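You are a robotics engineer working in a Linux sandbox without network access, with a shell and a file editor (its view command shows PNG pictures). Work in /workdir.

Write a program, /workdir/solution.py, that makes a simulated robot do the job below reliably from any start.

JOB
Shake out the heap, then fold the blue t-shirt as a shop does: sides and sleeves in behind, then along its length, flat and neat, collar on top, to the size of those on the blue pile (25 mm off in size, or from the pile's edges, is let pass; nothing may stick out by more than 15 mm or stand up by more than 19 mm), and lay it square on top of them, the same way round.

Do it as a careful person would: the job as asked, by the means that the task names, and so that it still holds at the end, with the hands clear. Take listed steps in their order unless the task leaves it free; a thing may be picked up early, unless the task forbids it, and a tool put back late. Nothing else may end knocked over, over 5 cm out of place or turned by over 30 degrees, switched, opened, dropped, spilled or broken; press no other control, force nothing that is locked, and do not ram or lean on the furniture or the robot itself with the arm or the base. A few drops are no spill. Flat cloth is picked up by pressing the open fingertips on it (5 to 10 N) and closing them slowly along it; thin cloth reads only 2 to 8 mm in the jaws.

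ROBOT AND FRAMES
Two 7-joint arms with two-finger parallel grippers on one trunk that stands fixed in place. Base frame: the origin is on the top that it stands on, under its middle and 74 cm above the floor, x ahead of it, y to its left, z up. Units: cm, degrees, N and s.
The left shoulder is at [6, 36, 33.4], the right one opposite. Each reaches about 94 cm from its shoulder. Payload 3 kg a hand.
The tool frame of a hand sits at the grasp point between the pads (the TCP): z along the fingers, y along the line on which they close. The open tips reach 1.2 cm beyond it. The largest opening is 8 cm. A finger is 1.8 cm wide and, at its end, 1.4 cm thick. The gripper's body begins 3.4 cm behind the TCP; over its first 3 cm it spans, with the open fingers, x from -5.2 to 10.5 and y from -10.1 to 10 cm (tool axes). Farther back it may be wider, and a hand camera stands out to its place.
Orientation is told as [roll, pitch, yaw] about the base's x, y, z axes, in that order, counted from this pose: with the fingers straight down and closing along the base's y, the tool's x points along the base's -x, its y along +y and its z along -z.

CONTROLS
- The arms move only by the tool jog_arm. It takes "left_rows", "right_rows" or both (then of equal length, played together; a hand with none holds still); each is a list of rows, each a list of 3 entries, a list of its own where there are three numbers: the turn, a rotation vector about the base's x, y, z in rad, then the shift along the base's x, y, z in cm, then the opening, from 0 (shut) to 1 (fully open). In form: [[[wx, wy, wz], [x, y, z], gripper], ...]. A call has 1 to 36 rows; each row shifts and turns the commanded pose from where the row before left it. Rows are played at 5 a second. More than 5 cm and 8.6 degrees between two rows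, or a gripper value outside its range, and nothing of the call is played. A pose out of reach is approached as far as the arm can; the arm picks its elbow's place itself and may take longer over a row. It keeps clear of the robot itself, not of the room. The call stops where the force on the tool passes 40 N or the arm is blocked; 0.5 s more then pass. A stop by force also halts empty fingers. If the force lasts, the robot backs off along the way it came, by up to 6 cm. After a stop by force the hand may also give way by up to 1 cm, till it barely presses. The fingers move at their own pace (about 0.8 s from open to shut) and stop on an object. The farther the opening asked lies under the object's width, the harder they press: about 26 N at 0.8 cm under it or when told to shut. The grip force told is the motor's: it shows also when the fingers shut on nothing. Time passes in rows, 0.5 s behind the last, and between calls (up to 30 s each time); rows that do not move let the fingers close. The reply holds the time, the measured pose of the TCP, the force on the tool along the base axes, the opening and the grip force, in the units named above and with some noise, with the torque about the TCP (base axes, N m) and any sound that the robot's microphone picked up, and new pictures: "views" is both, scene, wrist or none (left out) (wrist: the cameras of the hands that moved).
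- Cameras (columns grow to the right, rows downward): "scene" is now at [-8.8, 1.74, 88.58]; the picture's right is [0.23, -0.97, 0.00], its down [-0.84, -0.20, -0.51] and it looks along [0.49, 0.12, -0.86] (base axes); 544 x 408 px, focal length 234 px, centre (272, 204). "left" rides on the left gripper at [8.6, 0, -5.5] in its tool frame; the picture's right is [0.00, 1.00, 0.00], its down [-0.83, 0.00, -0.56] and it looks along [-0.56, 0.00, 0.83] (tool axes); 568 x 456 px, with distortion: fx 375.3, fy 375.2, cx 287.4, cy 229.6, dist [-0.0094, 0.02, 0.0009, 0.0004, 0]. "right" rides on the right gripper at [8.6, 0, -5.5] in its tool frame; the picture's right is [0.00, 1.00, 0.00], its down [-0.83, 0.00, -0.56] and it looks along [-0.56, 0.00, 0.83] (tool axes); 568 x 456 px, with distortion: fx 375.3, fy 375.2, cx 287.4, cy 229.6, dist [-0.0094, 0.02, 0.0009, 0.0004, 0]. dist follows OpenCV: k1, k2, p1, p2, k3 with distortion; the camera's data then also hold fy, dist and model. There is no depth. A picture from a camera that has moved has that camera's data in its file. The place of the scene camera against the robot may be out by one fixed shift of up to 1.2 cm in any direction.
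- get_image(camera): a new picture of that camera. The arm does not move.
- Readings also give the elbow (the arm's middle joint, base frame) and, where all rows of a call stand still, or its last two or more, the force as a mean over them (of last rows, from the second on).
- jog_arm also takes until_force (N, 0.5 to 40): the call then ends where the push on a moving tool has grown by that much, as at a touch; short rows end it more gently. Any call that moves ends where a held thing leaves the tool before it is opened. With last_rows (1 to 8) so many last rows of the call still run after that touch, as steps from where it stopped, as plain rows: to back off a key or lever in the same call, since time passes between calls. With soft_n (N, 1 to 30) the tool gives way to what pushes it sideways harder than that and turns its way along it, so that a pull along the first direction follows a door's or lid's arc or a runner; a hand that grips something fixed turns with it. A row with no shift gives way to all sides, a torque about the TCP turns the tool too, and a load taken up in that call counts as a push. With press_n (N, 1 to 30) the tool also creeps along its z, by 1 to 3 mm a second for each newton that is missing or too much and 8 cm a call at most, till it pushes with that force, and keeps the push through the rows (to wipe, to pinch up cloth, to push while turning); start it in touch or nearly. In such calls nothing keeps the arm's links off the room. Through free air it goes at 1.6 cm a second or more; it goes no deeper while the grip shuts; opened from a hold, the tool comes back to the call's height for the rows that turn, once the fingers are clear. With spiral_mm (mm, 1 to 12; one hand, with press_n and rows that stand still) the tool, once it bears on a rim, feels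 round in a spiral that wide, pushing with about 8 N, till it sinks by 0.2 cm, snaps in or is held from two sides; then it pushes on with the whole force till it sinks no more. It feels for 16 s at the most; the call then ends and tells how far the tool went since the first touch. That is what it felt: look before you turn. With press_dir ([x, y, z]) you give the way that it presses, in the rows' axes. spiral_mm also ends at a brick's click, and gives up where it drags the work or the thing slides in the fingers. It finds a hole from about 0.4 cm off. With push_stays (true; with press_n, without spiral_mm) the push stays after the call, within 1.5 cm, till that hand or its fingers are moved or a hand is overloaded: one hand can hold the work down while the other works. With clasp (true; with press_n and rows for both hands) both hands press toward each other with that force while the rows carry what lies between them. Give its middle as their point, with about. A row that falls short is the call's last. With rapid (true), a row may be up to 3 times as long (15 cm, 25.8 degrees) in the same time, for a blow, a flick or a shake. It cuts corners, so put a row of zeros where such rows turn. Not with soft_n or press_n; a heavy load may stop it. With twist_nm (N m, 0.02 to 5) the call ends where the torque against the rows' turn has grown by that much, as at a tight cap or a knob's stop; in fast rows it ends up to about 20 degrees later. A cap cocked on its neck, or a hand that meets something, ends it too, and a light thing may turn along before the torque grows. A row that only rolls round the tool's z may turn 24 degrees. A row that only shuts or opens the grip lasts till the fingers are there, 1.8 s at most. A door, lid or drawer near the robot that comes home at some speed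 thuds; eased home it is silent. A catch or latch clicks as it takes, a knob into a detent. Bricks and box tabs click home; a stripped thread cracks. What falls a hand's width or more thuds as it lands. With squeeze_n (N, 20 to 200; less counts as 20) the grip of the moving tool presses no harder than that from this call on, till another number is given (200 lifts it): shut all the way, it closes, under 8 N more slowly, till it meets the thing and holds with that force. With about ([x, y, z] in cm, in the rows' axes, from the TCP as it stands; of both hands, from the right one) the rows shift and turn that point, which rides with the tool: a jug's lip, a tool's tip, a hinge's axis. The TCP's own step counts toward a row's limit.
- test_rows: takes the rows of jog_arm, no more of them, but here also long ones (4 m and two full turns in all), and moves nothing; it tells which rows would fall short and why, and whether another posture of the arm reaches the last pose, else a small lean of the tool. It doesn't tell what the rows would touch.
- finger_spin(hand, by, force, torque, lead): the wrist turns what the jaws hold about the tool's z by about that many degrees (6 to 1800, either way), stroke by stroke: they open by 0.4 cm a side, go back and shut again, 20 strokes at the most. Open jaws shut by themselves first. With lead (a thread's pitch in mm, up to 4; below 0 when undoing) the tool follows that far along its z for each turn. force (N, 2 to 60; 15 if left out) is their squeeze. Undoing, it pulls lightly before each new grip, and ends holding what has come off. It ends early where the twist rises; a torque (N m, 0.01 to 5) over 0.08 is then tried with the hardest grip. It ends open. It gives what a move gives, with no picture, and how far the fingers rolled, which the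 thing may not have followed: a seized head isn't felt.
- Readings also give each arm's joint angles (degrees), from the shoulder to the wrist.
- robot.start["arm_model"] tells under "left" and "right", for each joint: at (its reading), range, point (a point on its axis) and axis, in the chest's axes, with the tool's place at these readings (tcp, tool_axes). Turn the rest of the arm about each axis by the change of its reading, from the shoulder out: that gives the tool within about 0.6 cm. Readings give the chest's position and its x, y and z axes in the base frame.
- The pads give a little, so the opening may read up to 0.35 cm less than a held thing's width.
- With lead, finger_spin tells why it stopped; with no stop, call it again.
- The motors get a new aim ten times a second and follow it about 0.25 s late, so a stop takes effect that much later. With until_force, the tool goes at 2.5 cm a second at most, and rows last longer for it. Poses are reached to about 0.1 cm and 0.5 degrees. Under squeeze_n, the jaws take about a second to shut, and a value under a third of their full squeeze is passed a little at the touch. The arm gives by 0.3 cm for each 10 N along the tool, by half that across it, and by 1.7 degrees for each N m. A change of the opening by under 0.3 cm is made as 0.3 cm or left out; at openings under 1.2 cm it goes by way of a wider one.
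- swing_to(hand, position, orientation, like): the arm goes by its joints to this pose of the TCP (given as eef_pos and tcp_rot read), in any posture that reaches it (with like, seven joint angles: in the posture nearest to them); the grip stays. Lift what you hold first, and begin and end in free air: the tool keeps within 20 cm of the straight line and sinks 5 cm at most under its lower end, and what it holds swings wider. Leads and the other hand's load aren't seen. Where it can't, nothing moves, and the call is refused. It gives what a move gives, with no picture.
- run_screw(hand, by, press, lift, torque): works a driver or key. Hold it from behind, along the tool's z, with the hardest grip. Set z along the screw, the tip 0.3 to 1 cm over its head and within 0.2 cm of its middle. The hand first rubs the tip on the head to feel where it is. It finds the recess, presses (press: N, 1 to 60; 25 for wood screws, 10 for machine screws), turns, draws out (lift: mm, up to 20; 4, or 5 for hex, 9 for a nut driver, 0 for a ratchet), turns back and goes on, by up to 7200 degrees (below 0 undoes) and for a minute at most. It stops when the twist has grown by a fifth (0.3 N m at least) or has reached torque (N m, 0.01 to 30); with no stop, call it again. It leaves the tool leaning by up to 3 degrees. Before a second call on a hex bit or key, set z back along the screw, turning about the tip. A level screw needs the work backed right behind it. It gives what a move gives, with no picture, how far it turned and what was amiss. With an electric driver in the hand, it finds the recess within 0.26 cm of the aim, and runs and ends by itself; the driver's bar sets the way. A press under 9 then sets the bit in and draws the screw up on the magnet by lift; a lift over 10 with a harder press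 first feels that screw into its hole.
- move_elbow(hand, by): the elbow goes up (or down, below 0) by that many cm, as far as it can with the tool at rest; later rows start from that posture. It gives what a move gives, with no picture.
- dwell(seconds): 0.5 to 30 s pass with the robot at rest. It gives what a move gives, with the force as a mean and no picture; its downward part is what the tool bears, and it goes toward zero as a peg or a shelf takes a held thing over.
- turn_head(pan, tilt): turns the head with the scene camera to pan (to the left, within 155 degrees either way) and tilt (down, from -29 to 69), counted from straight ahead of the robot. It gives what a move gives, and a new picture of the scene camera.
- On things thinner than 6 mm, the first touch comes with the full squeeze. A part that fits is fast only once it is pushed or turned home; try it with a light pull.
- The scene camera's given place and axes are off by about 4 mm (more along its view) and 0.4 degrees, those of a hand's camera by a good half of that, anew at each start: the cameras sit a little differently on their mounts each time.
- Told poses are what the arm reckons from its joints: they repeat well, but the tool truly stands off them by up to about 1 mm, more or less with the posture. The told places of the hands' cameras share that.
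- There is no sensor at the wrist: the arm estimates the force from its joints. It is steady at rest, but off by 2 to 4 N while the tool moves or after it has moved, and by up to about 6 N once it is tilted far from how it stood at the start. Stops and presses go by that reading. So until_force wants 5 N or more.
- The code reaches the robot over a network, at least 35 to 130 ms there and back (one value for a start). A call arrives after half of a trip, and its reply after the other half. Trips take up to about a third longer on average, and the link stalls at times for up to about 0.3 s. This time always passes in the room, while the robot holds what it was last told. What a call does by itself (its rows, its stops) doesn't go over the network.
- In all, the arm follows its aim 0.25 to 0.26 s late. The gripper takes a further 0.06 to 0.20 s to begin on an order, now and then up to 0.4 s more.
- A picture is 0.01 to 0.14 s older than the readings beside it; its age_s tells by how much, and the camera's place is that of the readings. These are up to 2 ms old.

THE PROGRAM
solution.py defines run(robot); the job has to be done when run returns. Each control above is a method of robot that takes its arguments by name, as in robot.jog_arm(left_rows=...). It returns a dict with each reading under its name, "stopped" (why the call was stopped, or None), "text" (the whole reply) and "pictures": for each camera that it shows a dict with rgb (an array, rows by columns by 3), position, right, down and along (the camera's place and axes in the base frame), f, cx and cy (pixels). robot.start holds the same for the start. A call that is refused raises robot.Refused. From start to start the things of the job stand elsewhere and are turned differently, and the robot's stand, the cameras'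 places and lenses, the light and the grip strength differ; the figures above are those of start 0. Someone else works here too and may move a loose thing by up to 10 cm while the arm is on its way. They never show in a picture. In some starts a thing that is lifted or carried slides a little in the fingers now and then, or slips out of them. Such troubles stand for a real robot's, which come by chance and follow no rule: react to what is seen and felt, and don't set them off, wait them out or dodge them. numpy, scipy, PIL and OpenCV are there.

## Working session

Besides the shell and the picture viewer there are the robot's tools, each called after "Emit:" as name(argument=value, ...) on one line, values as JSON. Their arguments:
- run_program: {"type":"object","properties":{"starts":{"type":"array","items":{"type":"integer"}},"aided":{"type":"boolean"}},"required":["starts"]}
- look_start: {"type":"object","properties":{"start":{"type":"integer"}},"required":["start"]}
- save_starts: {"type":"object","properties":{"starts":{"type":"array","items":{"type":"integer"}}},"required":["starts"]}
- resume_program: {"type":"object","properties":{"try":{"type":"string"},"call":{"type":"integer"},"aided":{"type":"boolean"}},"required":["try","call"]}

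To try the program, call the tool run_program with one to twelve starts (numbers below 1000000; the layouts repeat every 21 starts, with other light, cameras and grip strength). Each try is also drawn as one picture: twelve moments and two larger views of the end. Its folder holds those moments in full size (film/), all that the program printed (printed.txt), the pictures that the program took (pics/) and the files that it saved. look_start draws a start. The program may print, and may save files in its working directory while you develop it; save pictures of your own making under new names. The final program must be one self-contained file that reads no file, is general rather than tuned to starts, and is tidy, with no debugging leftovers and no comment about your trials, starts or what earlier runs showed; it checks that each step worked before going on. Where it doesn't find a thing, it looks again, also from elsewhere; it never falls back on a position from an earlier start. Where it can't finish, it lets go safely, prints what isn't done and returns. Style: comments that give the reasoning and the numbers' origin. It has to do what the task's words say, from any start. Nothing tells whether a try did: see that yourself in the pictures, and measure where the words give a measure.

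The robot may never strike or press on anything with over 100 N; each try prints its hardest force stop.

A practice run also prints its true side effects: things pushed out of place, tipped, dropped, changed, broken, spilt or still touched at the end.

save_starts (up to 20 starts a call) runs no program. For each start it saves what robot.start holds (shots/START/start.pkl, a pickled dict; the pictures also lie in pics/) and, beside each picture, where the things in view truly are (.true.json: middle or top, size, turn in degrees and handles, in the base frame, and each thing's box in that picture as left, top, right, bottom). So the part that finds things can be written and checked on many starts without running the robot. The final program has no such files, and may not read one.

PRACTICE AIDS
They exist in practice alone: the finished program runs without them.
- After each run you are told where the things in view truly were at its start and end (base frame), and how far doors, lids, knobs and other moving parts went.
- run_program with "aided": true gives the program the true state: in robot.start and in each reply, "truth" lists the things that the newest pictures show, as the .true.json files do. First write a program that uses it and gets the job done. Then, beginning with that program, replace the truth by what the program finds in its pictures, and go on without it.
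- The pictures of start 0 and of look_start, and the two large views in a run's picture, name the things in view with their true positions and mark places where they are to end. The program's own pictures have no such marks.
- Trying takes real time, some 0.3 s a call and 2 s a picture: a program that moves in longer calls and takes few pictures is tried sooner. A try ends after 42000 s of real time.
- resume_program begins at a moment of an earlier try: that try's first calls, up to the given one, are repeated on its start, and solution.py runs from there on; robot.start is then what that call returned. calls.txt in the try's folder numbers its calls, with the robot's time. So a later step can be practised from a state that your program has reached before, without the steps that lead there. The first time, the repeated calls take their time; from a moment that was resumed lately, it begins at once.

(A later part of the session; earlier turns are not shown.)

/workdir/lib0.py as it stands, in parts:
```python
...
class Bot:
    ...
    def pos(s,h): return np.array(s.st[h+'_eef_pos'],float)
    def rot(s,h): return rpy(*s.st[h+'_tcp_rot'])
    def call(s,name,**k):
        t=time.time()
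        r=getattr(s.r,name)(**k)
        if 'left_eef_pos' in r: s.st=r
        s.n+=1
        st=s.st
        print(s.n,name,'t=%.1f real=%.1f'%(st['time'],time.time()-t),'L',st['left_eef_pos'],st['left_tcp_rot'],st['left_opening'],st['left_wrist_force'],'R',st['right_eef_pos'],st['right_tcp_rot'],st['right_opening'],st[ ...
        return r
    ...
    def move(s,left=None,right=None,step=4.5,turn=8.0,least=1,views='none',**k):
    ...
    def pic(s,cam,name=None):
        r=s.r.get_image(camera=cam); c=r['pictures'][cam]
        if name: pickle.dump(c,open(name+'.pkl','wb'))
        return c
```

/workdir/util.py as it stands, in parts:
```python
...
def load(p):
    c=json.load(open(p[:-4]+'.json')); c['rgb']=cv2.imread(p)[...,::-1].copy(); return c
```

```bash
cd /workdir; ls runs/003_start0 runs/003_start0/pics; grep -E '^[0-9]+ ' runs/003_start0/printed.txt; cat runs/003_start0/calls.txt | cut -c1-200
```

```text
runs/003_start0:
calls.txt
film
film.png
pics
printed.txt
solution.py

runs/003_start0/pics:
000_left.json
000_left.png
000_right.json
000_right.png
000_scene.json
000_scene.png
001_left.json
001_left.png
001_right.json
001_right.png
001_scene.json
001_scene.png
002_left.json
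002_left.png
002_right.json
002_right.png
002_scene.json
002_scene.png
004_left.json
004_left.png
004_scene.json
004_scene.png
005_left.json
005_left.png
005_scene.json
005_scene.png
006_left.json
006_left.png
006_scene.json
006_scene.png
007_left.json
007_left.png
007_scene.json
007_scene.png
008_scene.json
008_scene.png
009_right.json
009_right.png
009_scene.json
009_scene.png
1 jog_arm t=3.3 real=2.9 L [44.96, 54.93, 45.06] [0.1, 34.0, 0.2] 8.0 [-0.4, 3.1, 1.0] R [48.01, 0.01, 45.0] [0.1, 33.8, 0.0] 8.0 [0.1, 2.6, -1.5] None
2 jog_arm t=6.7 real=2.5 L [47.93, 12.26, 39.99] [-0.1, 33.9, 0.0] 8.0 [1.0, 2.7, 1.7] R [45.07, -29.87, 45.0] [-0.1, 0.4, 0.0] 8.0 [0.4, 1.6, -2.7] None
3 jog_arm t=9.1 real=1.3 L [45.05, 9.86, 19.95] [0.0, 0.2, 0.1] 8.0 [1.3, 2.5, 1.6] R [45.06, -29.87, 45.01] [-0.1, 0.4, 0.0] 8.0 [0.1, 1.7, -2.6] None
4 jog_arm t=16.3 real=68.6 L [45.01, 10.01, 4.61] [0.1, 0.1, -0.3] 8.0 [1.1, 0.8, 6.5] R [45.06, -29.87, 45.01] [-0.1, 0.4, 0.0] 8.0 [0.5, 2.1, -3.0] stopped in row 4 (left hand): the force on the tool changed by as much as was asked; the commanded pose now lies on the row's line, as far along as the tool got
5 jog_arm t=19.7 real=62.3 L [44.97, 10.01, 4.56] [0.1, 0.1, -0.3] 1.28 [1.1, 1.1, 4.2] R [45.06, -29.87, 45.01] [-0.1, 0.4, 0.0] 8.0 [0.6, 2.0, -3.1] None
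6 jog_arm t=21.9 real=32.1 L [44.98, 10.11, 39.92] [0.0, 0.0, -0.3] 1.22 [0.9, 1.8, -1.6] R [45.07, -29.87, 45.0] [-0.1, 0.4, 0.0] 8.0 [0.3, 2.0, -3.2] None
7 jog_arm t=24.1 real=27.1 L [44.98, 14.93, 74.98] [-0.1, -60.2, 0.1] 1.22 [0.7, 2.6, -3.7] R [45.06, -29.87, 45.01] [-0.1, 0.4, 0.0] 8.0 [0.4, 1.9, -2.9] None
8 turn_head t=25.4 real=14.9 L [44.97, 14.9, 74.94] [-0.1, -60.1, 0.1] 1.22 [0.3, 3.0, -3.4] R [45.06, -29.87, 45.01] [-0.1, 0.4, 0.0] 8.0 [0.4, 1.8, -2.9] None
9 jog_arm t=28.1 real=31.0 L [44.98, 14.9, 74.94] [-0.1, -60.1, 0.1] 1.22 [0.2, 3.4, -3.1] R [37.86, -32.37, 44.91] [8.8, -23.9, 30.3] 8.0 [-0.3, 0.5, -2.6] stopped in row 7 (right hand): the arm was blocked; the commanded pose is now the measured one
1 3.3 s jog_arm
2 6.7 s jog_arm
3 9.1 s jog_arm
4 16.3 s jog_arm
5 19.7 s jog_arm
6 21.9 s jog_arm
7 24.1 s jog_arm
8 25.4 s turn_head
9 28.1 s jog_arm
```

View /workdir/runs/003_start0/film.png

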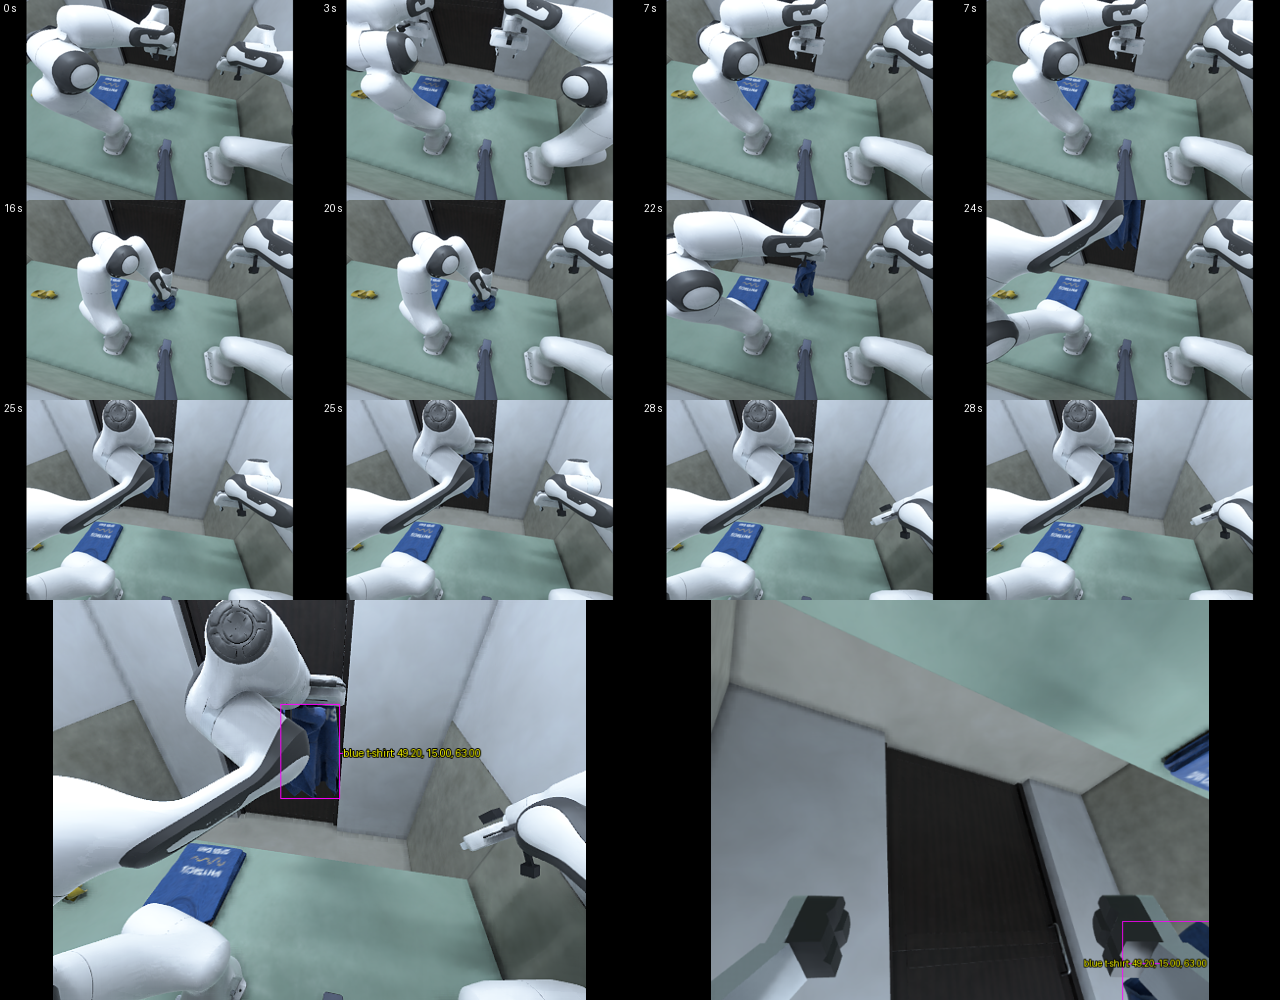

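```bash
cd /workdir; which gcc g++ cc clang tcc rustc go; pip list 2>/dev/null | head -50; lscpu | grep -E "Model name|Flags" | cut -c1-600; python3 -c "
import cv2,numpy as np
d='runs/003_start0/pics/'
ims=[cv2.imread(d+n+'.png') for n in ['001_left','001_right','002_left','005_left','006_left','007_left']]
cv2.imwrite('pics/a.png',np.vstack([np.hstack(ims[:3]),np.hstack(ims[3:])]))"
```

```text
which: no gcc in (/usr/local/sbin:/usr/local/bin:/usr/sbin:/usr/bin:/sbin:/bin)
which: no g++ in (/usr/local/sbin:/usr/local/bin:/usr/sbin:/usr/bin:/sbin:/bin)
which: no cc in (/usr/local/sbin:/usr/local/bin:/usr/sbin:/usr/bin:/sbin:/bin)
which: no clang in (/usr/local/sbin:/usr/local/bin:/usr/sbin:/usr/bin:/sbin:/bin)
which: no tcc in (/usr/local/sbin:/usr/local/bin:/usr/sbin:/usr/bin:/sbin:/bin)
which: no rustc in (/usr/local/sbin:/usr/local/bin:/usr/sbin:/usr/bin:/sbin:/bin)
which: no go in (/usr/local/sbin:/usr/local/bin:/usr/sbin:/usr/bin:/sbin:/bin)
bash: lscpu: command not found
```

View /workdir/pics/a.png

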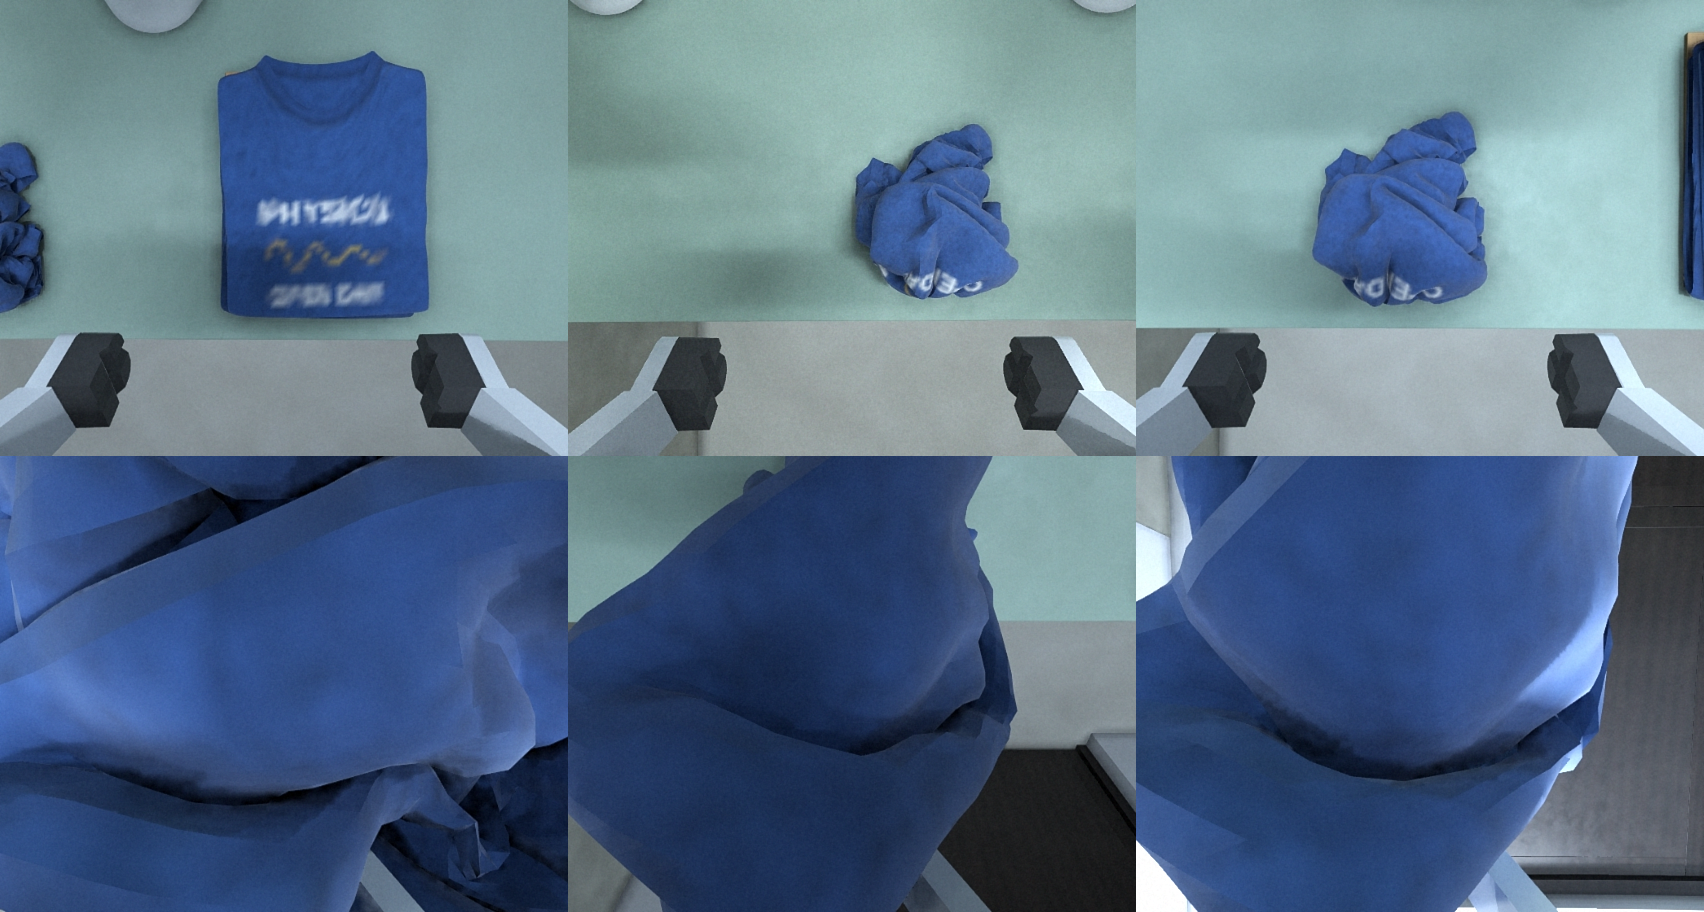

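```bash
cd /workdir; cat > kin.py <<'E'
import numpy as np, pickle
from scipy.spatial.transform import Rotation as Rot
R0=np.diag([-1.,1.,-1.])
def rpy(r,p,y): return Rot.from_euler('xyz',[r,p,y],degrees=True).as_matrix()@R0
def to_rpy(R): return Rot.from_matrix(R@R0.T).as_euler('xyz',degrees=True)
S=pickle.load(open('/workdir/shots/0/start.pkl','rb'))
def rod(a,t):
    K=np.array([[0,-a[2],a[1]],[a[2],0,-a[0]],[-a[1],a[0],0]]); return np.eye(3)+np.sin(t)*K+(1-np.cos(t))*K@K
class Arm:
    def __init__(s,h):
        m=S['arm_model'][h]; s.h=h
        s.at=np.array(m['at']); s.rng=np.array(m['range']); s.pt=np.array(m['point'])+[0,0,33.4]
        s.ax=np.array(m['axis']); s.ax/=np.linalg.norm(s.ax,axis=1)[:,None]
        s.tcp=np.array(m['tcp'])+[0,0,33.4]; s.R=np.array(m['tool_axes']).T
    def fk(s,q):
        R=np.eye(3); t=np.zeros(3); P=[];A=[]
        for i in range(7):
            p=R@s.pt[i]+t; a=R@s.ax[i]; P.append(p);A.append(a)
            Q=rod(a,np.radians(q[i]-s.at[i])); R=Q@R; t=Q@(t-p)+p
        return R@s.tcp+t,R@s.R,np.array(P),np.array(A)
    def ik(s,q,p,R,it=30,null=0.0):
        q=np.array(q,float)
        for _ in range(it):
            x,Q,P,A=s.fk(q)
            e=np.r_[(p-x)/100,Rot.from_matrix(R@Q.T).as_rotvec()*0.3]
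            if np.linalg.norm(e)<1e-4 and not null: break
            J=np.vstack([np.cross(A,(x-P)/100).T,A.T*0.3])
            Ji=J.T@np.linalg.inv(J@J.T+1e-4*np.eye(6))
            d=Ji@e
            if null: d+=(np.eye(7)-Ji@J)@(np.radians(np.array([0,0,0,120,0,60,0])-q))*null
            d*=min(1,0.2/np.abs(d).max())
            q=np.clip(q+np.degrees(d),s.rng[:,0],s.rng[:,1])
        x,Q,P,A=s.fk(q)
        return q,np.linalg.norm(p-x),np.degrees(Rot.from_matrix(R@Q.T).magnitude()),P
    def go(s,q,p,R,null=0.0):
        x,Q,_,_=s.fk(q); p=np.array(p,float); w=Rot.from_matrix(R@Q.T).as_rotvec()
        n=int(max(np.linalg.norm(p-x)/4,np.linalg.norm(w)/0.12))+1
        for k in range(1,n+1):
            q,e,er,P=s.ik(q,x+(p-x)*k/n,Rot.from_rotvec(w*k/n).as_matrix()@Q,it=8 if k<n else 40,null=null)
        return q,e,er,P
ARM={h:Arm(h) for h in('left','right')}
if __name__=='__main__':
    np.set_printoptions(precision=1,suppress=True,linewidth=200)
    a=ARM['left']; print(a.fk([12.9, -39.5, 14.7, 116.1, -21.1, 49.2, 35.0])[0])
    for null in (0,0.05):
        q=a.at
        for p,o in [([45,55,45],(0,34,0)),([48,12,40],(0,34,0)),([45,10,20],(0,0,0)),([45,10,4.6],(0,0,0)),([45,10,40],(0,0,0)),([45,15,75],(0,-60,0))]:
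            q,e,er,P=a.go(q,p,rpy(*o),null); print(q,round(e,2),P[3])
        b=ARM['right']; q=b.at
        for p,o in [([48,0,45],(0,34,0)),([45,-30,45],(0,0,0)),([37.86,-32.37,44.91],(8.8,-23.9,30.3))]:
            q,e,er,P=b.go(q,p,rpy(*o),null); print(q,round(e,2),P[3])
E
python3 kin.py; grep -E "joint angles" runs/003_start0/printed.txt
```

```text
[44.9 14.9 75. ]
[ -1.4  -1.8 -18.1 101.6 -12.2 112.1 -20.7] 0.0 [12.8 38.7 65.2]
[ 19.5   6.8   4.4  98.4  13.1 106.   24. ] 0.0 [17.  31.4 63.8]
[ 24.2  -1.6   9.5 142.3   0.4  39.2  33.4] 0.0 [12.1 31.8 65.2]
[ 26.   21.7   6.3 141.9  -8.1  16.7  39.6] 0.0 [23.  26.7 59.7]
[ 22.4 -16.4  10.2 126.    3.   70.1  31.2] 0.0 [ 4.4 35.1 66. ]
[ 14.  -39.2  14.  115.8 -21.9  49.6  35.4] 0.0 [-7.8 37.4 63. ]
[ 17.5  19.3  19.5  76.1  14.8 112.7  39.9] 0.0 [ 22.1 -28.   60.7]
[  3.5 -30.    4.1 130.9   2.1  79.1   6.7] 0.0 [ -2.7 -35.9  64.9]
[ 12.8 -56.8 -12.3 152.8   8.7  65.9 -30.1] 0.0 [-15.1 -42.6  57.4]
[ -9.7  -1.8 -10.  101.6 -12.  112.1 -20.9] 0.0 [12.8 38.6 65.2]
[ 12.5   6.9  11.8  98.5  12.5 105.8  24.6] 0.0 [17.2 31.8 63.8]
[ 16.3  -1.6  17.4 142.3   0.8  39.2  33.1] 0.0 [12.  31.7 65.2]
[ 29.9  21.6   3.1 142.   -4.   16.5  36.6] 0.0 [22.5 26.  59.8]
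[ 13.4 -17.   18.3 126.    5.6  70.3  29.1] 0.0 [ 3.7 33.9 65.9]
[ -0.9 -42.5  22.1 116.5  -7.9  47.2  26. ] 0.0 [-9.7 32.7 61.9]
[ 20.5  19.   15.6  76.1  15.7 112.9  39.2] 0.0 [ 21.9 -27.7  60.7]
[  3.4 -30.    4.3 130.9   2.2  79.1   6.7] 0.0 [ -2.7 -35.9  64.9]
[ 11.9 -56.6 -11.7 152.8   9.4  66.  -30.8] 0.0 [-15.1 -42.2  57.5]
left_joint angles: [24.9, 21.8, 7.2, 141.7, -9.3, 17.1, 40.3]
right_joint angles: [4.4, -29.6, 3.6, 130.5, 1.8, 79.5, 7.2]
left_joint angles: [24.9, 21.8, 7.2, 141.8, -9.4, 16.9, 40.3]
right_joint angles: [4.4, -29.6, 3.6, 130.5, 1.8, 79.5, 7.2]
left_joint angles: [21.2, -16.5, 11.3, 126.3, 3.3, 70.0, 30.6]
right_joint angles: [4.4, -29.6, 3.6, 130.5, 1.8, 79.5, 7.2]
left_joint angles: [12.9, -39.5, 14.7, 116.1, -21.1, 49.1, 35.0]
right_joint angles: [4.4, -29.6, 3.6, 130.5, 1.8, 79.5, 7.2]
left_joint angles: [12.9, -39.5, 14.7, 116.1, -21.1, 49.2, 35.0]
right_joint angles: [10.7, -56.4, -10.7, 152.7, 10.5, 66.2, -31.6]
```

```bash
cd /workdir; cat >> lib0.py <<'E'
from scipy import ndimage as ndi
def project(c,P):
    P=np.asarray(P,float)-np.asarray(c['position'])
    z=P@np.asarray(c['along']); z=np.where(z<1e-3,1e-3,z)
    x=P@np.asarray(c['right'])/z; y=P@np.asarray(c['down'])/z
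    if 'dist' in c:
        k1,k2,p1,p2,k3=c['dist']; r2=np.minimum(x*x+y*y,2.0); g=1+k1*r2+k2*r2**2+k3*r2**3
        x,y=x*g+2*p1*x*y+p2*(r2+2*x*x),y*g+p1*(r2+2*y*y)+2*p2*x*y
    return np.stack([c['cx']+c['f']*x,c['cy']+c.get('fy',c['f'])*y],-1)
def blue(rgb):
    f=cv2.GaussianBlur(rgb.astype(np.float32),(0,0),0.8); r,g,b=f[...,0],f[...,1],f[...,2]
    m=((b-r)/(b+r+12)>0.27)&((b-g)/(b+g+12)>0.12)
    return ndi.binary_fill_holes(m)
RES=0.25
GX,GY=np.meshgrid(np.arange(70,-10,-RES),np.arange(80,-55,-RES),indexing='ij')
def topmask(c,z=0.5):
    uv=project(c,np.stack([GX,GY,GX*0+z],-1)).astype(np.float32)
    return cv2.remap(blue(c['rgb']).astype(np.uint8),uv[...,0],uv[...,1],cv2.INTER_NEAREST)>0
def shirt_pts(c,z=0.5,ymax=37):
    m=topmask(c,z)&(GY<ymax); m=ndi.binary_opening(m,iterations=2)
    l,n=ndi.label(m)
    k=1+np.argmax(ndi.sum(m,l,range(1,n+1)))
    return np.stack([GX[l==k],GY[l==k]],1)
def truth(b):
    for t in b.st.get('truth') or []: print('   truth',t['own_corners'],t['neck'],t['lies_open'],t['top_z'])
def pinch(b,h,xy,yaw,open_=1.0,views='none',z0=2.2):
    R=rpy(0,0,yaw)
    b.move(**{h:[([*xy,9],R,open_),([*xy,z0],R,open_)]})
    rows=[[[0,0,0],[0,0,0],open_]]*4+[[[0,0,0],[0,0,0],open_*(1-k/7)] for k in range(1,8)]+[[[0,0,0],[0,0,0],0]]
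    b.grip[h]=0
    return b.call('jog_arm',**{h+'_rows':rows},press_n=7,views=views)
def shake(b,hs,n=2,a=12,views='none'):
    z=[[0,0,0],[0,0,0],0]
    rows=[[[0,0,0],[0,0,a],0],z,[[0,0,0],[0,0,-a],0],z]*n
    return b.call('jog_arm',**{h+'_rows':rows for h in hs},rapid=True,views=views)
SG={'left':1,'right':-1}; OTHER={'left':'right','right':'left'}
E
cat lib0.py > solution.py; cat >> solution.py <<'E'
def run(robot):
    b=Bot(robot)
    for h,p,o in [('right',[22,42,7],(0,0,90)),('right',[22,42,7],(45,0,0)),('right',[50,42,38],(70,0,-20)),('left',[22,67,7],(0,0,0)),('left',[22,42,7],(0,0,0)),('left',[28,33,2],(0,0,0)),('left',[24,33,2],(0,25,0)),('left',[20,33,2],(0,40,0)),('left',[14,15,2],(0,0,-60)),('left',[75,10,2],(0,0,0)),('left',[60,10,2],(0,60,0))]:
        w=Rot.from_matrix(rpy(*o)@b.rot(h).T).as_rotvec().tolist()
        r=robot.test_rows(**{h+'_rows':[[w,(np.array(p)-b.pos(h)).tolist(),1]]}); print(h,p,o,r['text'])
    b.move(left=([48,12,42],rpy(0,34,0),1),right=([48,-25,42],rpy(0,34,0),1))
    P=shirt_pts(b.pic('left'),1.0); c=P.mean(0)
    ok=P[:,0]<50
    tip=P[ok][np.argmax(np.linalg.norm(P[ok]-c,axis=1))]; d=(tip-c)/np.linalg.norm(tip-c)
    yaw=(np.degrees(np.arctan2(d[1],d[0]))+90+30)%180-90-30
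    print('first',tip,yaw)
    b.move(left=([*(tip-2.5*d),22],rpy(0,0,yaw),1))
    pinch(b,'left',tip-2.5*d,yaw)
    h='left'
    for k in range(3):
        s=SG[h]; o=OTHER[h]
        p=b.pos(h)
        if k==0:
            b.move(**{h:[([p[0],p[1],35],None,0),([68,0,55],rpy(0,-25,-s*25),0)]})
        shake(b,[h],views='scene'); truth(b)
        b.move(**{h:([40,s*34,45],rpy(0,0,0),0),o:([50,-s*18,42],rpy(0,34,0),1)},views='both'); truth(b)
        P=shirt_pts(b.st['pictures'][o])
        tip=P[np.argmax(-s*P[:,1]+0.3*P[:,0])]
        near=P[np.linalg.norm(P-tip,axis=1)<8]; d=tip-near.mean(0); d/=np.linalg.norm(d)
        yaw=np.degrees(np.arctan2(-d[1],-d[0]))
        print('tail',tip,yaw)
        pinch(b,o,tip-2.2*d,yaw,views='both'); truth(b)
        p=b.pos(o)
        b.move(**{o:[([p[0],p[1],25],None,0),([68,-s*18,55],rpy(0,-25,s*15),0)],h:[(None,None,0),([68,s*22,55],rpy(0,-25,-s*15),0)]},views='scene'); truth(b)
        if k==1: break
        b.move(**{h:[(None,None,1),([50,s*35,50],rpy(0,0,0),1)],o:[(None,None,0),([68,0,55],rpy(0,-25,s*25),0)]},least=4,views='scene'); truth(b)
        h=o
    b.move(left=([66,38,55],rpy(0,-25,0),0),right=([66,-34,55],rpy(0,-25,0),0),views='scene'); truth(b)
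E
cat > mock.py <<'E'
"""Kinematic dry run: checks a program's moves for reach, elbow place and row limits."""
import numpy as np, pickle, copy
from kin import *
class Refused(Exception): pass
class Mock:
    Refused=Refused
    def __init__(s,st=None,pic=None):
        s.start=st or pickle.load(open('/workdir/shots/0/start.pkl','rb')); s.t=0; s.picf=pic
        s.q={h:np.array(s.start[h+'_joint angles'],float) for h in ARM}
        s.g={h:s.start[h+'_opening']/8 for h in ARM}
    def state(s):
        r=dict(s.start); r['time']=s.t; r['stopped']=None; r['text']=''
        for h,a in ARM.items():
            p,R,P,_=a.fk(s.q[h]); r[h+'_eef_pos']=np.round(p,1).tolist(); r[h+'_tcp_rot']=np.round(to_rpy(R),0).tolist(); r[h+'_opening']=max(0.4,s.g[h]*8); r[h+'_joint angles']=s.q[h].tolist(); r[h+'_elbow']=P[3].tolist()
        return r
    def jog_arm(s,left_rows=None,right_rows=None,rapid=False,**k):
        for h,rows in(('left',left_rows),('right',right_rows)):
            if rows is None: continue
            assert 1<=len(rows)<=36
            a=ARM[h]; p,R,_,_=a.fk(s.q[h]); worst=0; E=[]
            for w,d,g in rows:
                assert np.linalg.norm(d)<=5*(3 if rapid else 1) and np.degrees(np.linalg.norm(w))<=8.6*(3 if rapid else 1) and 0<=g<=1
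                p=p+d; R=Rot.from_rotvec(w).as_matrix()@R; s.g[h]=g
                s.q[h],e,er,P=a.ik(s.q[h],p,R); worst=max(worst,e,er/3); E.append(P[3]); E.append(P[4])
            E=np.array(E); q=s.q[h]
            print('      ',h,'q',np.round(q).astype(int),'min x %.0f min y %.0f'%(E[:,0].min(),E[:,1].min()),'SHORT %.1f'%worst if worst>0.3 else '','WALL' if E[:,0].min()<-10 or E[:,1].min()<-39 else '')
        s.t+=0.2*len(left_rows or right_rows)+0.6
        return s.state()
    def test_rows(s,**k): return {'text':''}
    def get_image(s,camera): return s.state()
    def turn_head(s,**k): s.t+=1.3; return s.state()
    def dwell(s,seconds): s.t+=seconds; return s.state()
E
python3 - <<'E' | cut -c1-170
import solution as S, numpy as np
from mock import Mock
seq=iter([np.array([[44,10],[44,11],[31,18.]]),np.array([[50,-5],[51,-8.],[52,-10]]),np.array([[50,5],[51,8.],[52,10]])])
S.shirt_pts=lambda *a,**k: next(seq)
S.run(Mock())
E
```

```text
right [22, 42, 7] (0, 0, 90) 
right [22, 42, 7] (45, 0, 0) 
right [50, 42, 38] (70, 0, -20) 
left [22, 67, 7] (0, 0, 0) 
left [22, 42, 7] (0, 0, 0) 
left [28, 33, 2] (0, 0, 0) 
left [24, 33, 2] (0, 25, 0) 
left [20, 33, 2] (0, 40, 0) 
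left [14, 15, 2] (0, 0, -60) 
left [75, 10, 2] (0, 0, 0) 
left [60, 10, 2] (0, 60, 0) 
       left q [ 18   7   6  96  13 109  25] min x 11 min y 16  
       right q [  5   0   6 104   7 110  12] min x 6 min y -35  
1 jog_arm t=1.6 real=0.0 L [48.0, 11.9, 42.0] [-0.0, 34.0, -0.0] 8.0 [0.0, 0.0, 0.0] R [48.0, -24.9, 41.9] [0.0, 34.0, 0.0] 8.0 [0.0, 0.0, 0.0] None
first [31. 18.] -29.981639368849358
       left q [ 25 -29  11 165   8  43  -1] min x -2 min y 16  
2 jog_arm t=3.4 real=0.0 L [33.1, 16.8, 22.0] [0.0, 0.0, -30.0] 8.0 [0.0, 0.0, 0.0] R [48.0, -24.9, 41.9] [0.0, 34.0, 0.0] 8.0 [0.0, 0.0, 0.0] None
       left q [ 30  17  -1 164 -23   0  22] min x 2 min y 21  
3 jog_arm t=5.0 real=0.0 L [33.2, 16.7, 2.2] [0.0, 0.0, -30.0] 8.0 [0.0, 0.0, 0.0] R [48.0, -24.9, 41.9] [0.0, 34.0, 0.0] 8.0 [0.0, 0.0, 0.0] None
       left q [ 30  17  -1 164 -23   0  22] min x 21 min y 24  
4 jog_arm t=8.0 real=0.0 L [33.2, 16.7, 2.2] [0.0, 0.0, -30.0] 0.4 [0.0, 0.0, 0.0] R [48.0, -24.9, 41.9] [0.0, 34.0, 0.0] 8.0 [0.0, 0.0, 0.0] None
       left q [ 11  17  25  73 -12  66  11] min x -9 min y 9  
5 jog_arm t=12.2 real=0.0 L [68.0, 0.1, 55.0] [0.0, -25.0, -25.0] 0.4 [0.0, 0.0, 0.0] R [48.0, -24.9, 41.9] [0.0, 34.0, 0.0] 8.0 [0.0, 0.0, 0.0] None
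       left q [34 16 -4 74 -1 66  5] min x 20 min y 8 SHORT 1.2 
6 jog_arm t=14.4 real=0.0 L [68.0, 0.1, 55.0] [0.0, -25.0, -25.0] 0.4 [0.0, 0.0, 0.0] R [48.0, -24.9, 41.9] [0.0, 34.0, 0.0] 8.0 [0.0, 0.0, 0.0] None
       left q [ 22 -41 -13 138  -9  83  13] min x -7 min y 10  
       right q [  9   6   9  96  10 110  19] min x 14 min y -34  
7 jog_arm t=17.2 real=0.0 L [40.0, 34.0, 45.0] [0.0, 0.0, -0.0] 0.4 [0.0, 0.0, 0.0] R [50.0, -18.0, 42.0] [0.0, 34.0, 0.0] 8.0 [0.0, 0.0, 0.0] None
tail [ 52. -10.] 113.1985905136482
       right q [ 15  32  14 128 -21  22 -66] min x 17 min y -33  
8 jog_arm t=21.2 real=0.0 L [40.0, 34.0, 45.0] [0.0, 0.0, -0.0] 0.4 [0.0, 0.0, 0.0] R [51.1, -8.0, 2.2] [0.0, 0.0, 113.0] 8.0 [0.0, 0.0, 0.0] None
       right q [ 15  32  14 128 -21  22 -66] min x 28 min y -28  
9 jog_arm t=24.2 real=0.0 L [40.0, 34.0, 45.0] [0.0, 0.0, -0.0] 0.4 [0.0, 0.0, 0.0] R [51.1, -8.0, 2.2] [0.0, 0.0, 113.0] 0.4 [0.0, 0.0, 0.0] None
       left q [ 30  -1 -17  96   1  60  -3] min x -7 min y 26  
       right q [-4  1 20 93 -1 61  2] min x 12 min y -34  
10 jog_arm t=28.6 real=0.0 L [68.0, 22.0, 55.0] [0.0, -25.0, -15.0] 0.4 [0.0, 0.0, 0.0] R [68.0, -18.0, 55.0] [-0.0, -25.0, 15.0] 0.4 [0.0, 0.0, 0.0] None
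       left q [ 25 -23 -19 116  -7  85   8] min x 3 min y 26  
       right q [  9  18  27  73 -13  67  11] min x 15 min y -34  
11 jog_arm t=31.2 real=0.0 L [50.0, 35.0, 50.0] [0.0, 0.0, -0.0] 8.0 [0.0, 0.0, 0.0] R [68.0, -0.0, 55.0] [-0.0, -25.0, 25.0] 0.4 [0.0, 0.0, 0.0] None
       right q [28 16  3 73 -4 66  6] min x 21 min y -28 SHORT 1.4 
12 jog_arm t=33.4 real=0.0 L [50.0, 35.0, 50.0] [0.0, 0.0, -0.0] 8.0 [0.0, 0.0, 0.0] R [68.0, -0.0, 55.0] [-0.0, -25.0, 25.0] 0.4 [0.0, 0.0, 0.0] None
       left q [ 31   7 -14  96  11 110  17] min x 4 min y 21  
       right q [ 15 -40  -9 138  -6  82   9] min x -7 min y -41  WALL
13 jog_arm t=36.2 real=0.0 L [50.0, 18.0, 42.0] [-0.0, 34.0, -0.0] 8.0 [0.0, 0.0, 0.0] R [40.0, -34.0, 45.0] [0.0, 0.0, 0.0] 0.4 [0.0, 0.0, 0.0] None
tail [52. 10.] -113.1985905136482
       left q [ 31  31   0 129  -1  20 -81] min x 17 min y 12  
14 jog_arm t=40.2 real=0.0 L [51.1, 7.9, 2.2] [0.0, 0.0, -113.0] 8.0 [0.0, 0.0, 0.0] R [40.0, -34.0, 45.0] [0.0, 0.0, 0.0] 0.4 [0.0, 0.0, 0.0] None
       left q [ 31  31   0 129  -1  20 -81] min x 26 min y 13  
15 jog_arm t=43.2 real=0.0 L [51.1, 7.9, 2.2] [0.0, 0.0, -113.0] 0.4 [0.0, 0.0, 0.0] R [40.0, -34.0, 45.0] [0.0, 0.0, 0.0] 0.4 [0.0, 0.0, 0.0] None
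       left q [22  1 -6 93 -1 60  1] min x 12 min y 13  
       right q [22 -1 -9 95  1 60 -3] min x -7 min y -41  WALL
16 jog_arm t=47.6 real=0.0 L [68.0, 18.0, 55.0] [0.0, -25.0, -15.0] 0.4 [0.0, 0.0, 0.0] R [68.0, -22.0, 55.0] [-0.0, -25.0, 15.0] 0.4 [0.0, 0.0, 0.0] None
       left q [ 14  -7 -15 103  -2  59  -1] min x 10 min y 26  
       right q [ 17  -7 -14 103  -3  59   4] min x 10 min y -37  
17 jog_arm t=49.2 real=0.0 L [66.0, 38.0, 55.0] [0.0, -25.0, -0.0] 0.4 [0.0, 0.0, 0.0] R [66.0, -34.0, 55.0] [-0.0, -25.0, 0.0] 0.4 [0.0, 0.0, 0.0] None
```

```bash
cd /workdir; sed -i 's/\[40,s\*34,45\]/[42,34 if s>0 else -26,45]/; s/\[68,0,55\],rpy(0,-25,-s\*25)/[68,s*3,52],rpy(0,-25,-s*25)/; s/\[68,0,55\],rpy(0,-25,s\*25)/[68,-s*3,52],rpy(0,-25,s*25)/' solution.py; grep -n "68," solution.py
```

```text
102:            b.move(**{h:[([p[0],p[1],35],None,0),([68,s*3,52],rpy(0,-25,-s*25),0)]})
112:        b.move(**{o:[([p[0],p[1],25],None,0),([68,-s*18,55],rpy(0,-25,s*15),0)],h:[(None,None,0),([68,s*22,55],rpy(0,-25,-s*15),0)]},views='scene'); truth(b)
114:        b.move(**{h:[(None,None,1),([50,s*35,50],rpy(0,0,0),1)],o:[(None,None,0),([68,-s*3,52],rpy(0,-25,s*25),0)]},least=4,views='scene'); truth(b)
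```

Emit:
run_program(starts=[0,1], aided=true)

```text
start 0: the program crashed; ended at 61 s after 27 calls; force stops 0; side effects: open day tee on the floor; picture: runs/004_start0/film.png
truly, at the start (base frame, cm): blue t-shirt middle [43.8, 10.8, 4.4], its own corners (two of the hem, then the upper outer ends) [[42.9, 20.2, 0.4], [45.6, 9.8, 0.2], [31.2, 18.9, 1.2], [49.7, 17.7, 0.1]], the middle of its top edge [40.6, -0.1, 0.5], 12% lying open
truly, at the end (base frame, cm): blue t-shirt middle [70.2, 23.1, -70.5], its own corners (two of the hem, then the upper outer ends) [[85.0, 24.1, -73.7], [70.9, 26.9, -73.1], [57.3, 31.2, -73.9], [72.8, 25.7, -73.7]], the middle of its top edge [60.6, 22.6, -73.9], 15% lying open; folded blue t-shirt middle [34.5, 59.8, 1.7], turned 89.0 degrees
.94, 34.02, 45.0] [-0.1, 0.2, -0.3] 0.52 [1.4, 0.3, 0.4] R [58.11, 15.86, 1.33] [0.0, 0.1, 95.6] 0.0 [-3.6, 0.4, 8.4] None
   truth [[64.4, 36.1, -27.5], [59.0, 32.8, -4.3], [40.1, 34.3, 44.3], [57.4, 29.4, -15.6]] [43.4, 30.2, 15.0] 0.1 47.2
10 jog_arm t=41.3 real=52.0 L [68.04, 22.13, 55.01] [0.2, -25.0, -14.6] 0.52 [-0.6, 1.5, -0.6] R [68.06, -17.98, 54.82] [-0.3, -24.8, 15.4] 0.0 [-0.5, 0.5, -3.6] None
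   truth [[76.1, 21.2, -19.7], [69.3, 23.6, 4.0], [66.8, 22.7, 53.6], [67.5, 23.0, -7.7]] [60.7, 19.7, 27.8] 0.06 57.4
11 jog_arm t=45.4 real=33.1 L [50.05, 34.84, 50.0] [-0.1, -0.4, -0.2] 8.0 [-0.3, 0.8, 1.1] R [68.06, -3.14, 51.96] [-0.1, -24.9, 24.5] 0.0 [0.9, 0.9, -2.4] None
   truth [[85.0, 24.1, -73.7], [70.9, 26.9, -73.1], [57.3, 31.2, -73.9], [72.8, 25.7, -73.7]] [60.6, 22.6, -73.9] 0.15 -63.1
12 jog_arm t=49.8 real=2.8 L [50.04, 34.85, 50.01] [-0.1, -0.4, -0.2] 8.0 [-0.6, 0.8, 0.3] R [68.11, -3.07, 51.93] [-0.1, -25.1, 25.0] 0.0 [0.7, -0.1, -2.1] None
   truth [[85.0, 24.1, -73.7], [70.9, 26.9, -73.1], [57.3, 31.2, -73.9], [72.8, 25.7, -73.7]] [60.6, 22.6, -73.9] 0.15 -63.1
13 jog_arm t=52.8 real=2.5 L [50.0, 18.1, 42.01] [-0.3, 34.1, -0.1] 8.0 [0.0, 2.1, 1.4] R [41.94, -26.05, 45.0] [-0.2, 0.0, -0.1] 0.0 [0.5, 1.6, -0.9] None
   truth [[85.0, 24.1, -73.7], [70.9, 26.9, -73.1], [57.3, 31.2, -73.9], [72.8, 25.7, -73.7]] [60.6, 22.6, -73.9] 0.15 -63.1
tail [58.25 23.75] -81.9170521514826
14 jog_arm t=56.8 real=2.4 L [58.61, 21.54, 2.28] [0.0, 0.2, -81.6] 8.0 [-0.7, 2.4, -0.7] R [41.94, -26.05, 45.0] [-0.2, 0.0, -0.1] 0.0 [0.3, 1.7, -0.7] None
15 jog_arm t=61.1 real=3.4 L [58.5, 21.51, 1.21] [0.1, 0.1, -81.8] 0.0 [-4.8, 1.7, 7.7] R [41.93, -26.06, 45.01] [-0.2, 0.0, -0.1] 0.0 [0.4, 1.7, -0.7] None
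   truth [[85.0, 24.1, -73.7], [70.9, 26.9, -73.1], [57.3, 31.2, -73.9], [72.8, 25.7, -73.7]] [60.6, 22.6, -73.9] 0.15 -63.1
Traceback (most recent call last):
  File "solution.py", line 110, in run
    pinch(b,o,tip-2.2*d,yaw,views='both'); truth(b)
                                           ~~~~~^^^
  File "solution.py", line 72, in truth
    for t in b.st.get('truth') or []: print('   truth',t['own_corners'],t['neck'],t['lies_open'],t['top_z'])
                                                       ~^^^^^^^^^^^^^^^
KeyError: 'own_corners'

start 1: the program crashed; ended at 21 s after 19 calls; force stops 0; side effects: open day tee is still touched; picture: runs/004_start1/film.png
truly, at the start (base frame, cm): blue t-shirt middle [39.2, 9.2, 4.4], its own corners (two of the hem, then the upper outer ends) [[40.1, -0.2, 0.4], [37.4, 10.2, 0.2], [51.8, 1.1, 1.2], [33.3, 2.3, 0.1]], the middle of its top edge [42.4, 20.1, 0.5], 12% lying open
truly, at the end (base frame, cm): blue t-shirt middle [45.0, 35.5, 29.1], its own corners (two of the hem, then the upper outer ends) [[38.8, 32.2, 28.5], [48.6, 26.2, 8.9], [44.7, 45.3, 0.1], [40.8, 33.1, 42.5]], the middle of its top edge [45.4, 37.4, 15.0], 9% lying open
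d fall short: row 1 (row 1: the arm is stretched; short by 0.9 cm and 2.0 degrees; no clear posture reaches the last pose from here; it does with the tool turned by [0.0, -30.0, 0.0] degrees about the base axes)
1 jog_arm t=2.2 real=0.9 L [48.02, 12.01, 42.06] [0.2, 33.6, -0.1] 8.0 [-0.2, 2.0, -1.8] R [48.0, -25.03, 42.03] [0.1, 33.8, 0.1] 8.0 [-1.2, -0.5, -0.1] None
first [32.  0.] 49.00698980617162
2 jog_arm t=4.4 real=1.2 L [33.61, 1.85, 21.96] [-0.3, 0.5, 49.3] 8.0 [1.6, 0.4, 2.9] R [47.98, -25.02, 42.03] [0.1, 33.9, 0.1] 8.0 [-1.1, -0.4, -0.2] None
3 jog_arm t=6.0 real=8.5 L [33.65, 1.93, 2.24] [0.1, 0.0, 48.7] 8.0 [0.8, 0.5, 3.4] R [47.99, -25.02, 42.03] [0.1, 33.9, 0.1] 8.0 [-0.8, 0.3, 0.2] None
4 jog_arm t=10.7 real=74.0 L [33.7, 1.88, 1.8] [0.1, 0.0, 48.9] 1.09 [-2.1, 1.3, 7.0] R [47.98, -25.02, 42.03] [0.1, 33.9, 0.1] 8.0 [-0.7, 0.3, 0.3] None
5 jog_arm t=15.0 real=70.9 L [67.97, 3.04, 51.78] [-0.1, -25.1, -24.9] 0.94 [1.6, 2.8, 0.6] R [47.99, -25.01, 42.04] [0.1, 33.9, 0.1] 8.0 [-1.2, 0.4, 0.0] None
6 jog_arm t=18.4 real=50.0 L [67.94, 3.03, 51.76] [-0.2, -25.1, -24.8] 0.94 [0.5, 1.2, -0.9] R [47.97, -24.99, 42.03] [0.1, 33.9, 0.1] 8.0 [-1.1, -0.1, -0.4] None
   truth [[66.5, 1.3, 36.4], [71.3, -9.2, 18.7], [75.1, 10.1, 8.1], [67.6, 2.2, 49.0]] [74.7, 1.9, 23.6] 0.08 55.9
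7 jog_arm t=21.1 real=40.4 L [41.96, 34.07, 44.92] [-0.1, 0.1, -0.8] 0.94 [-0.9, 1.2, -0.3] R [49.95, -17.96, 42.05] [0.1, 33.9, 0.2] 8.0 [-1.1, -0.4, 1.1] None
   truth [[38.7, 32.2, 28.6], [48.3, 26.7, 8.8], [44.8, 45.3, 0.1], [40.8, 33.1, 42.5]] [45.1, 37.4, 15.1] 0.09 48.3
Traceback (most recent call last):
  File "solution.py", line 105, in run
    P=shirt_pts(b.st['pictures'][o])
  File "solution.py", line 69, in shirt_pts
    k=1+np.argmax(ndi.sum(m,l,range(1,n+1)))
        ~~~~~~~~~^^^^^^^^^^^^^^^^^^^^^^^^^^^
ValueError: attempt to get argmax of an empty sequence
```

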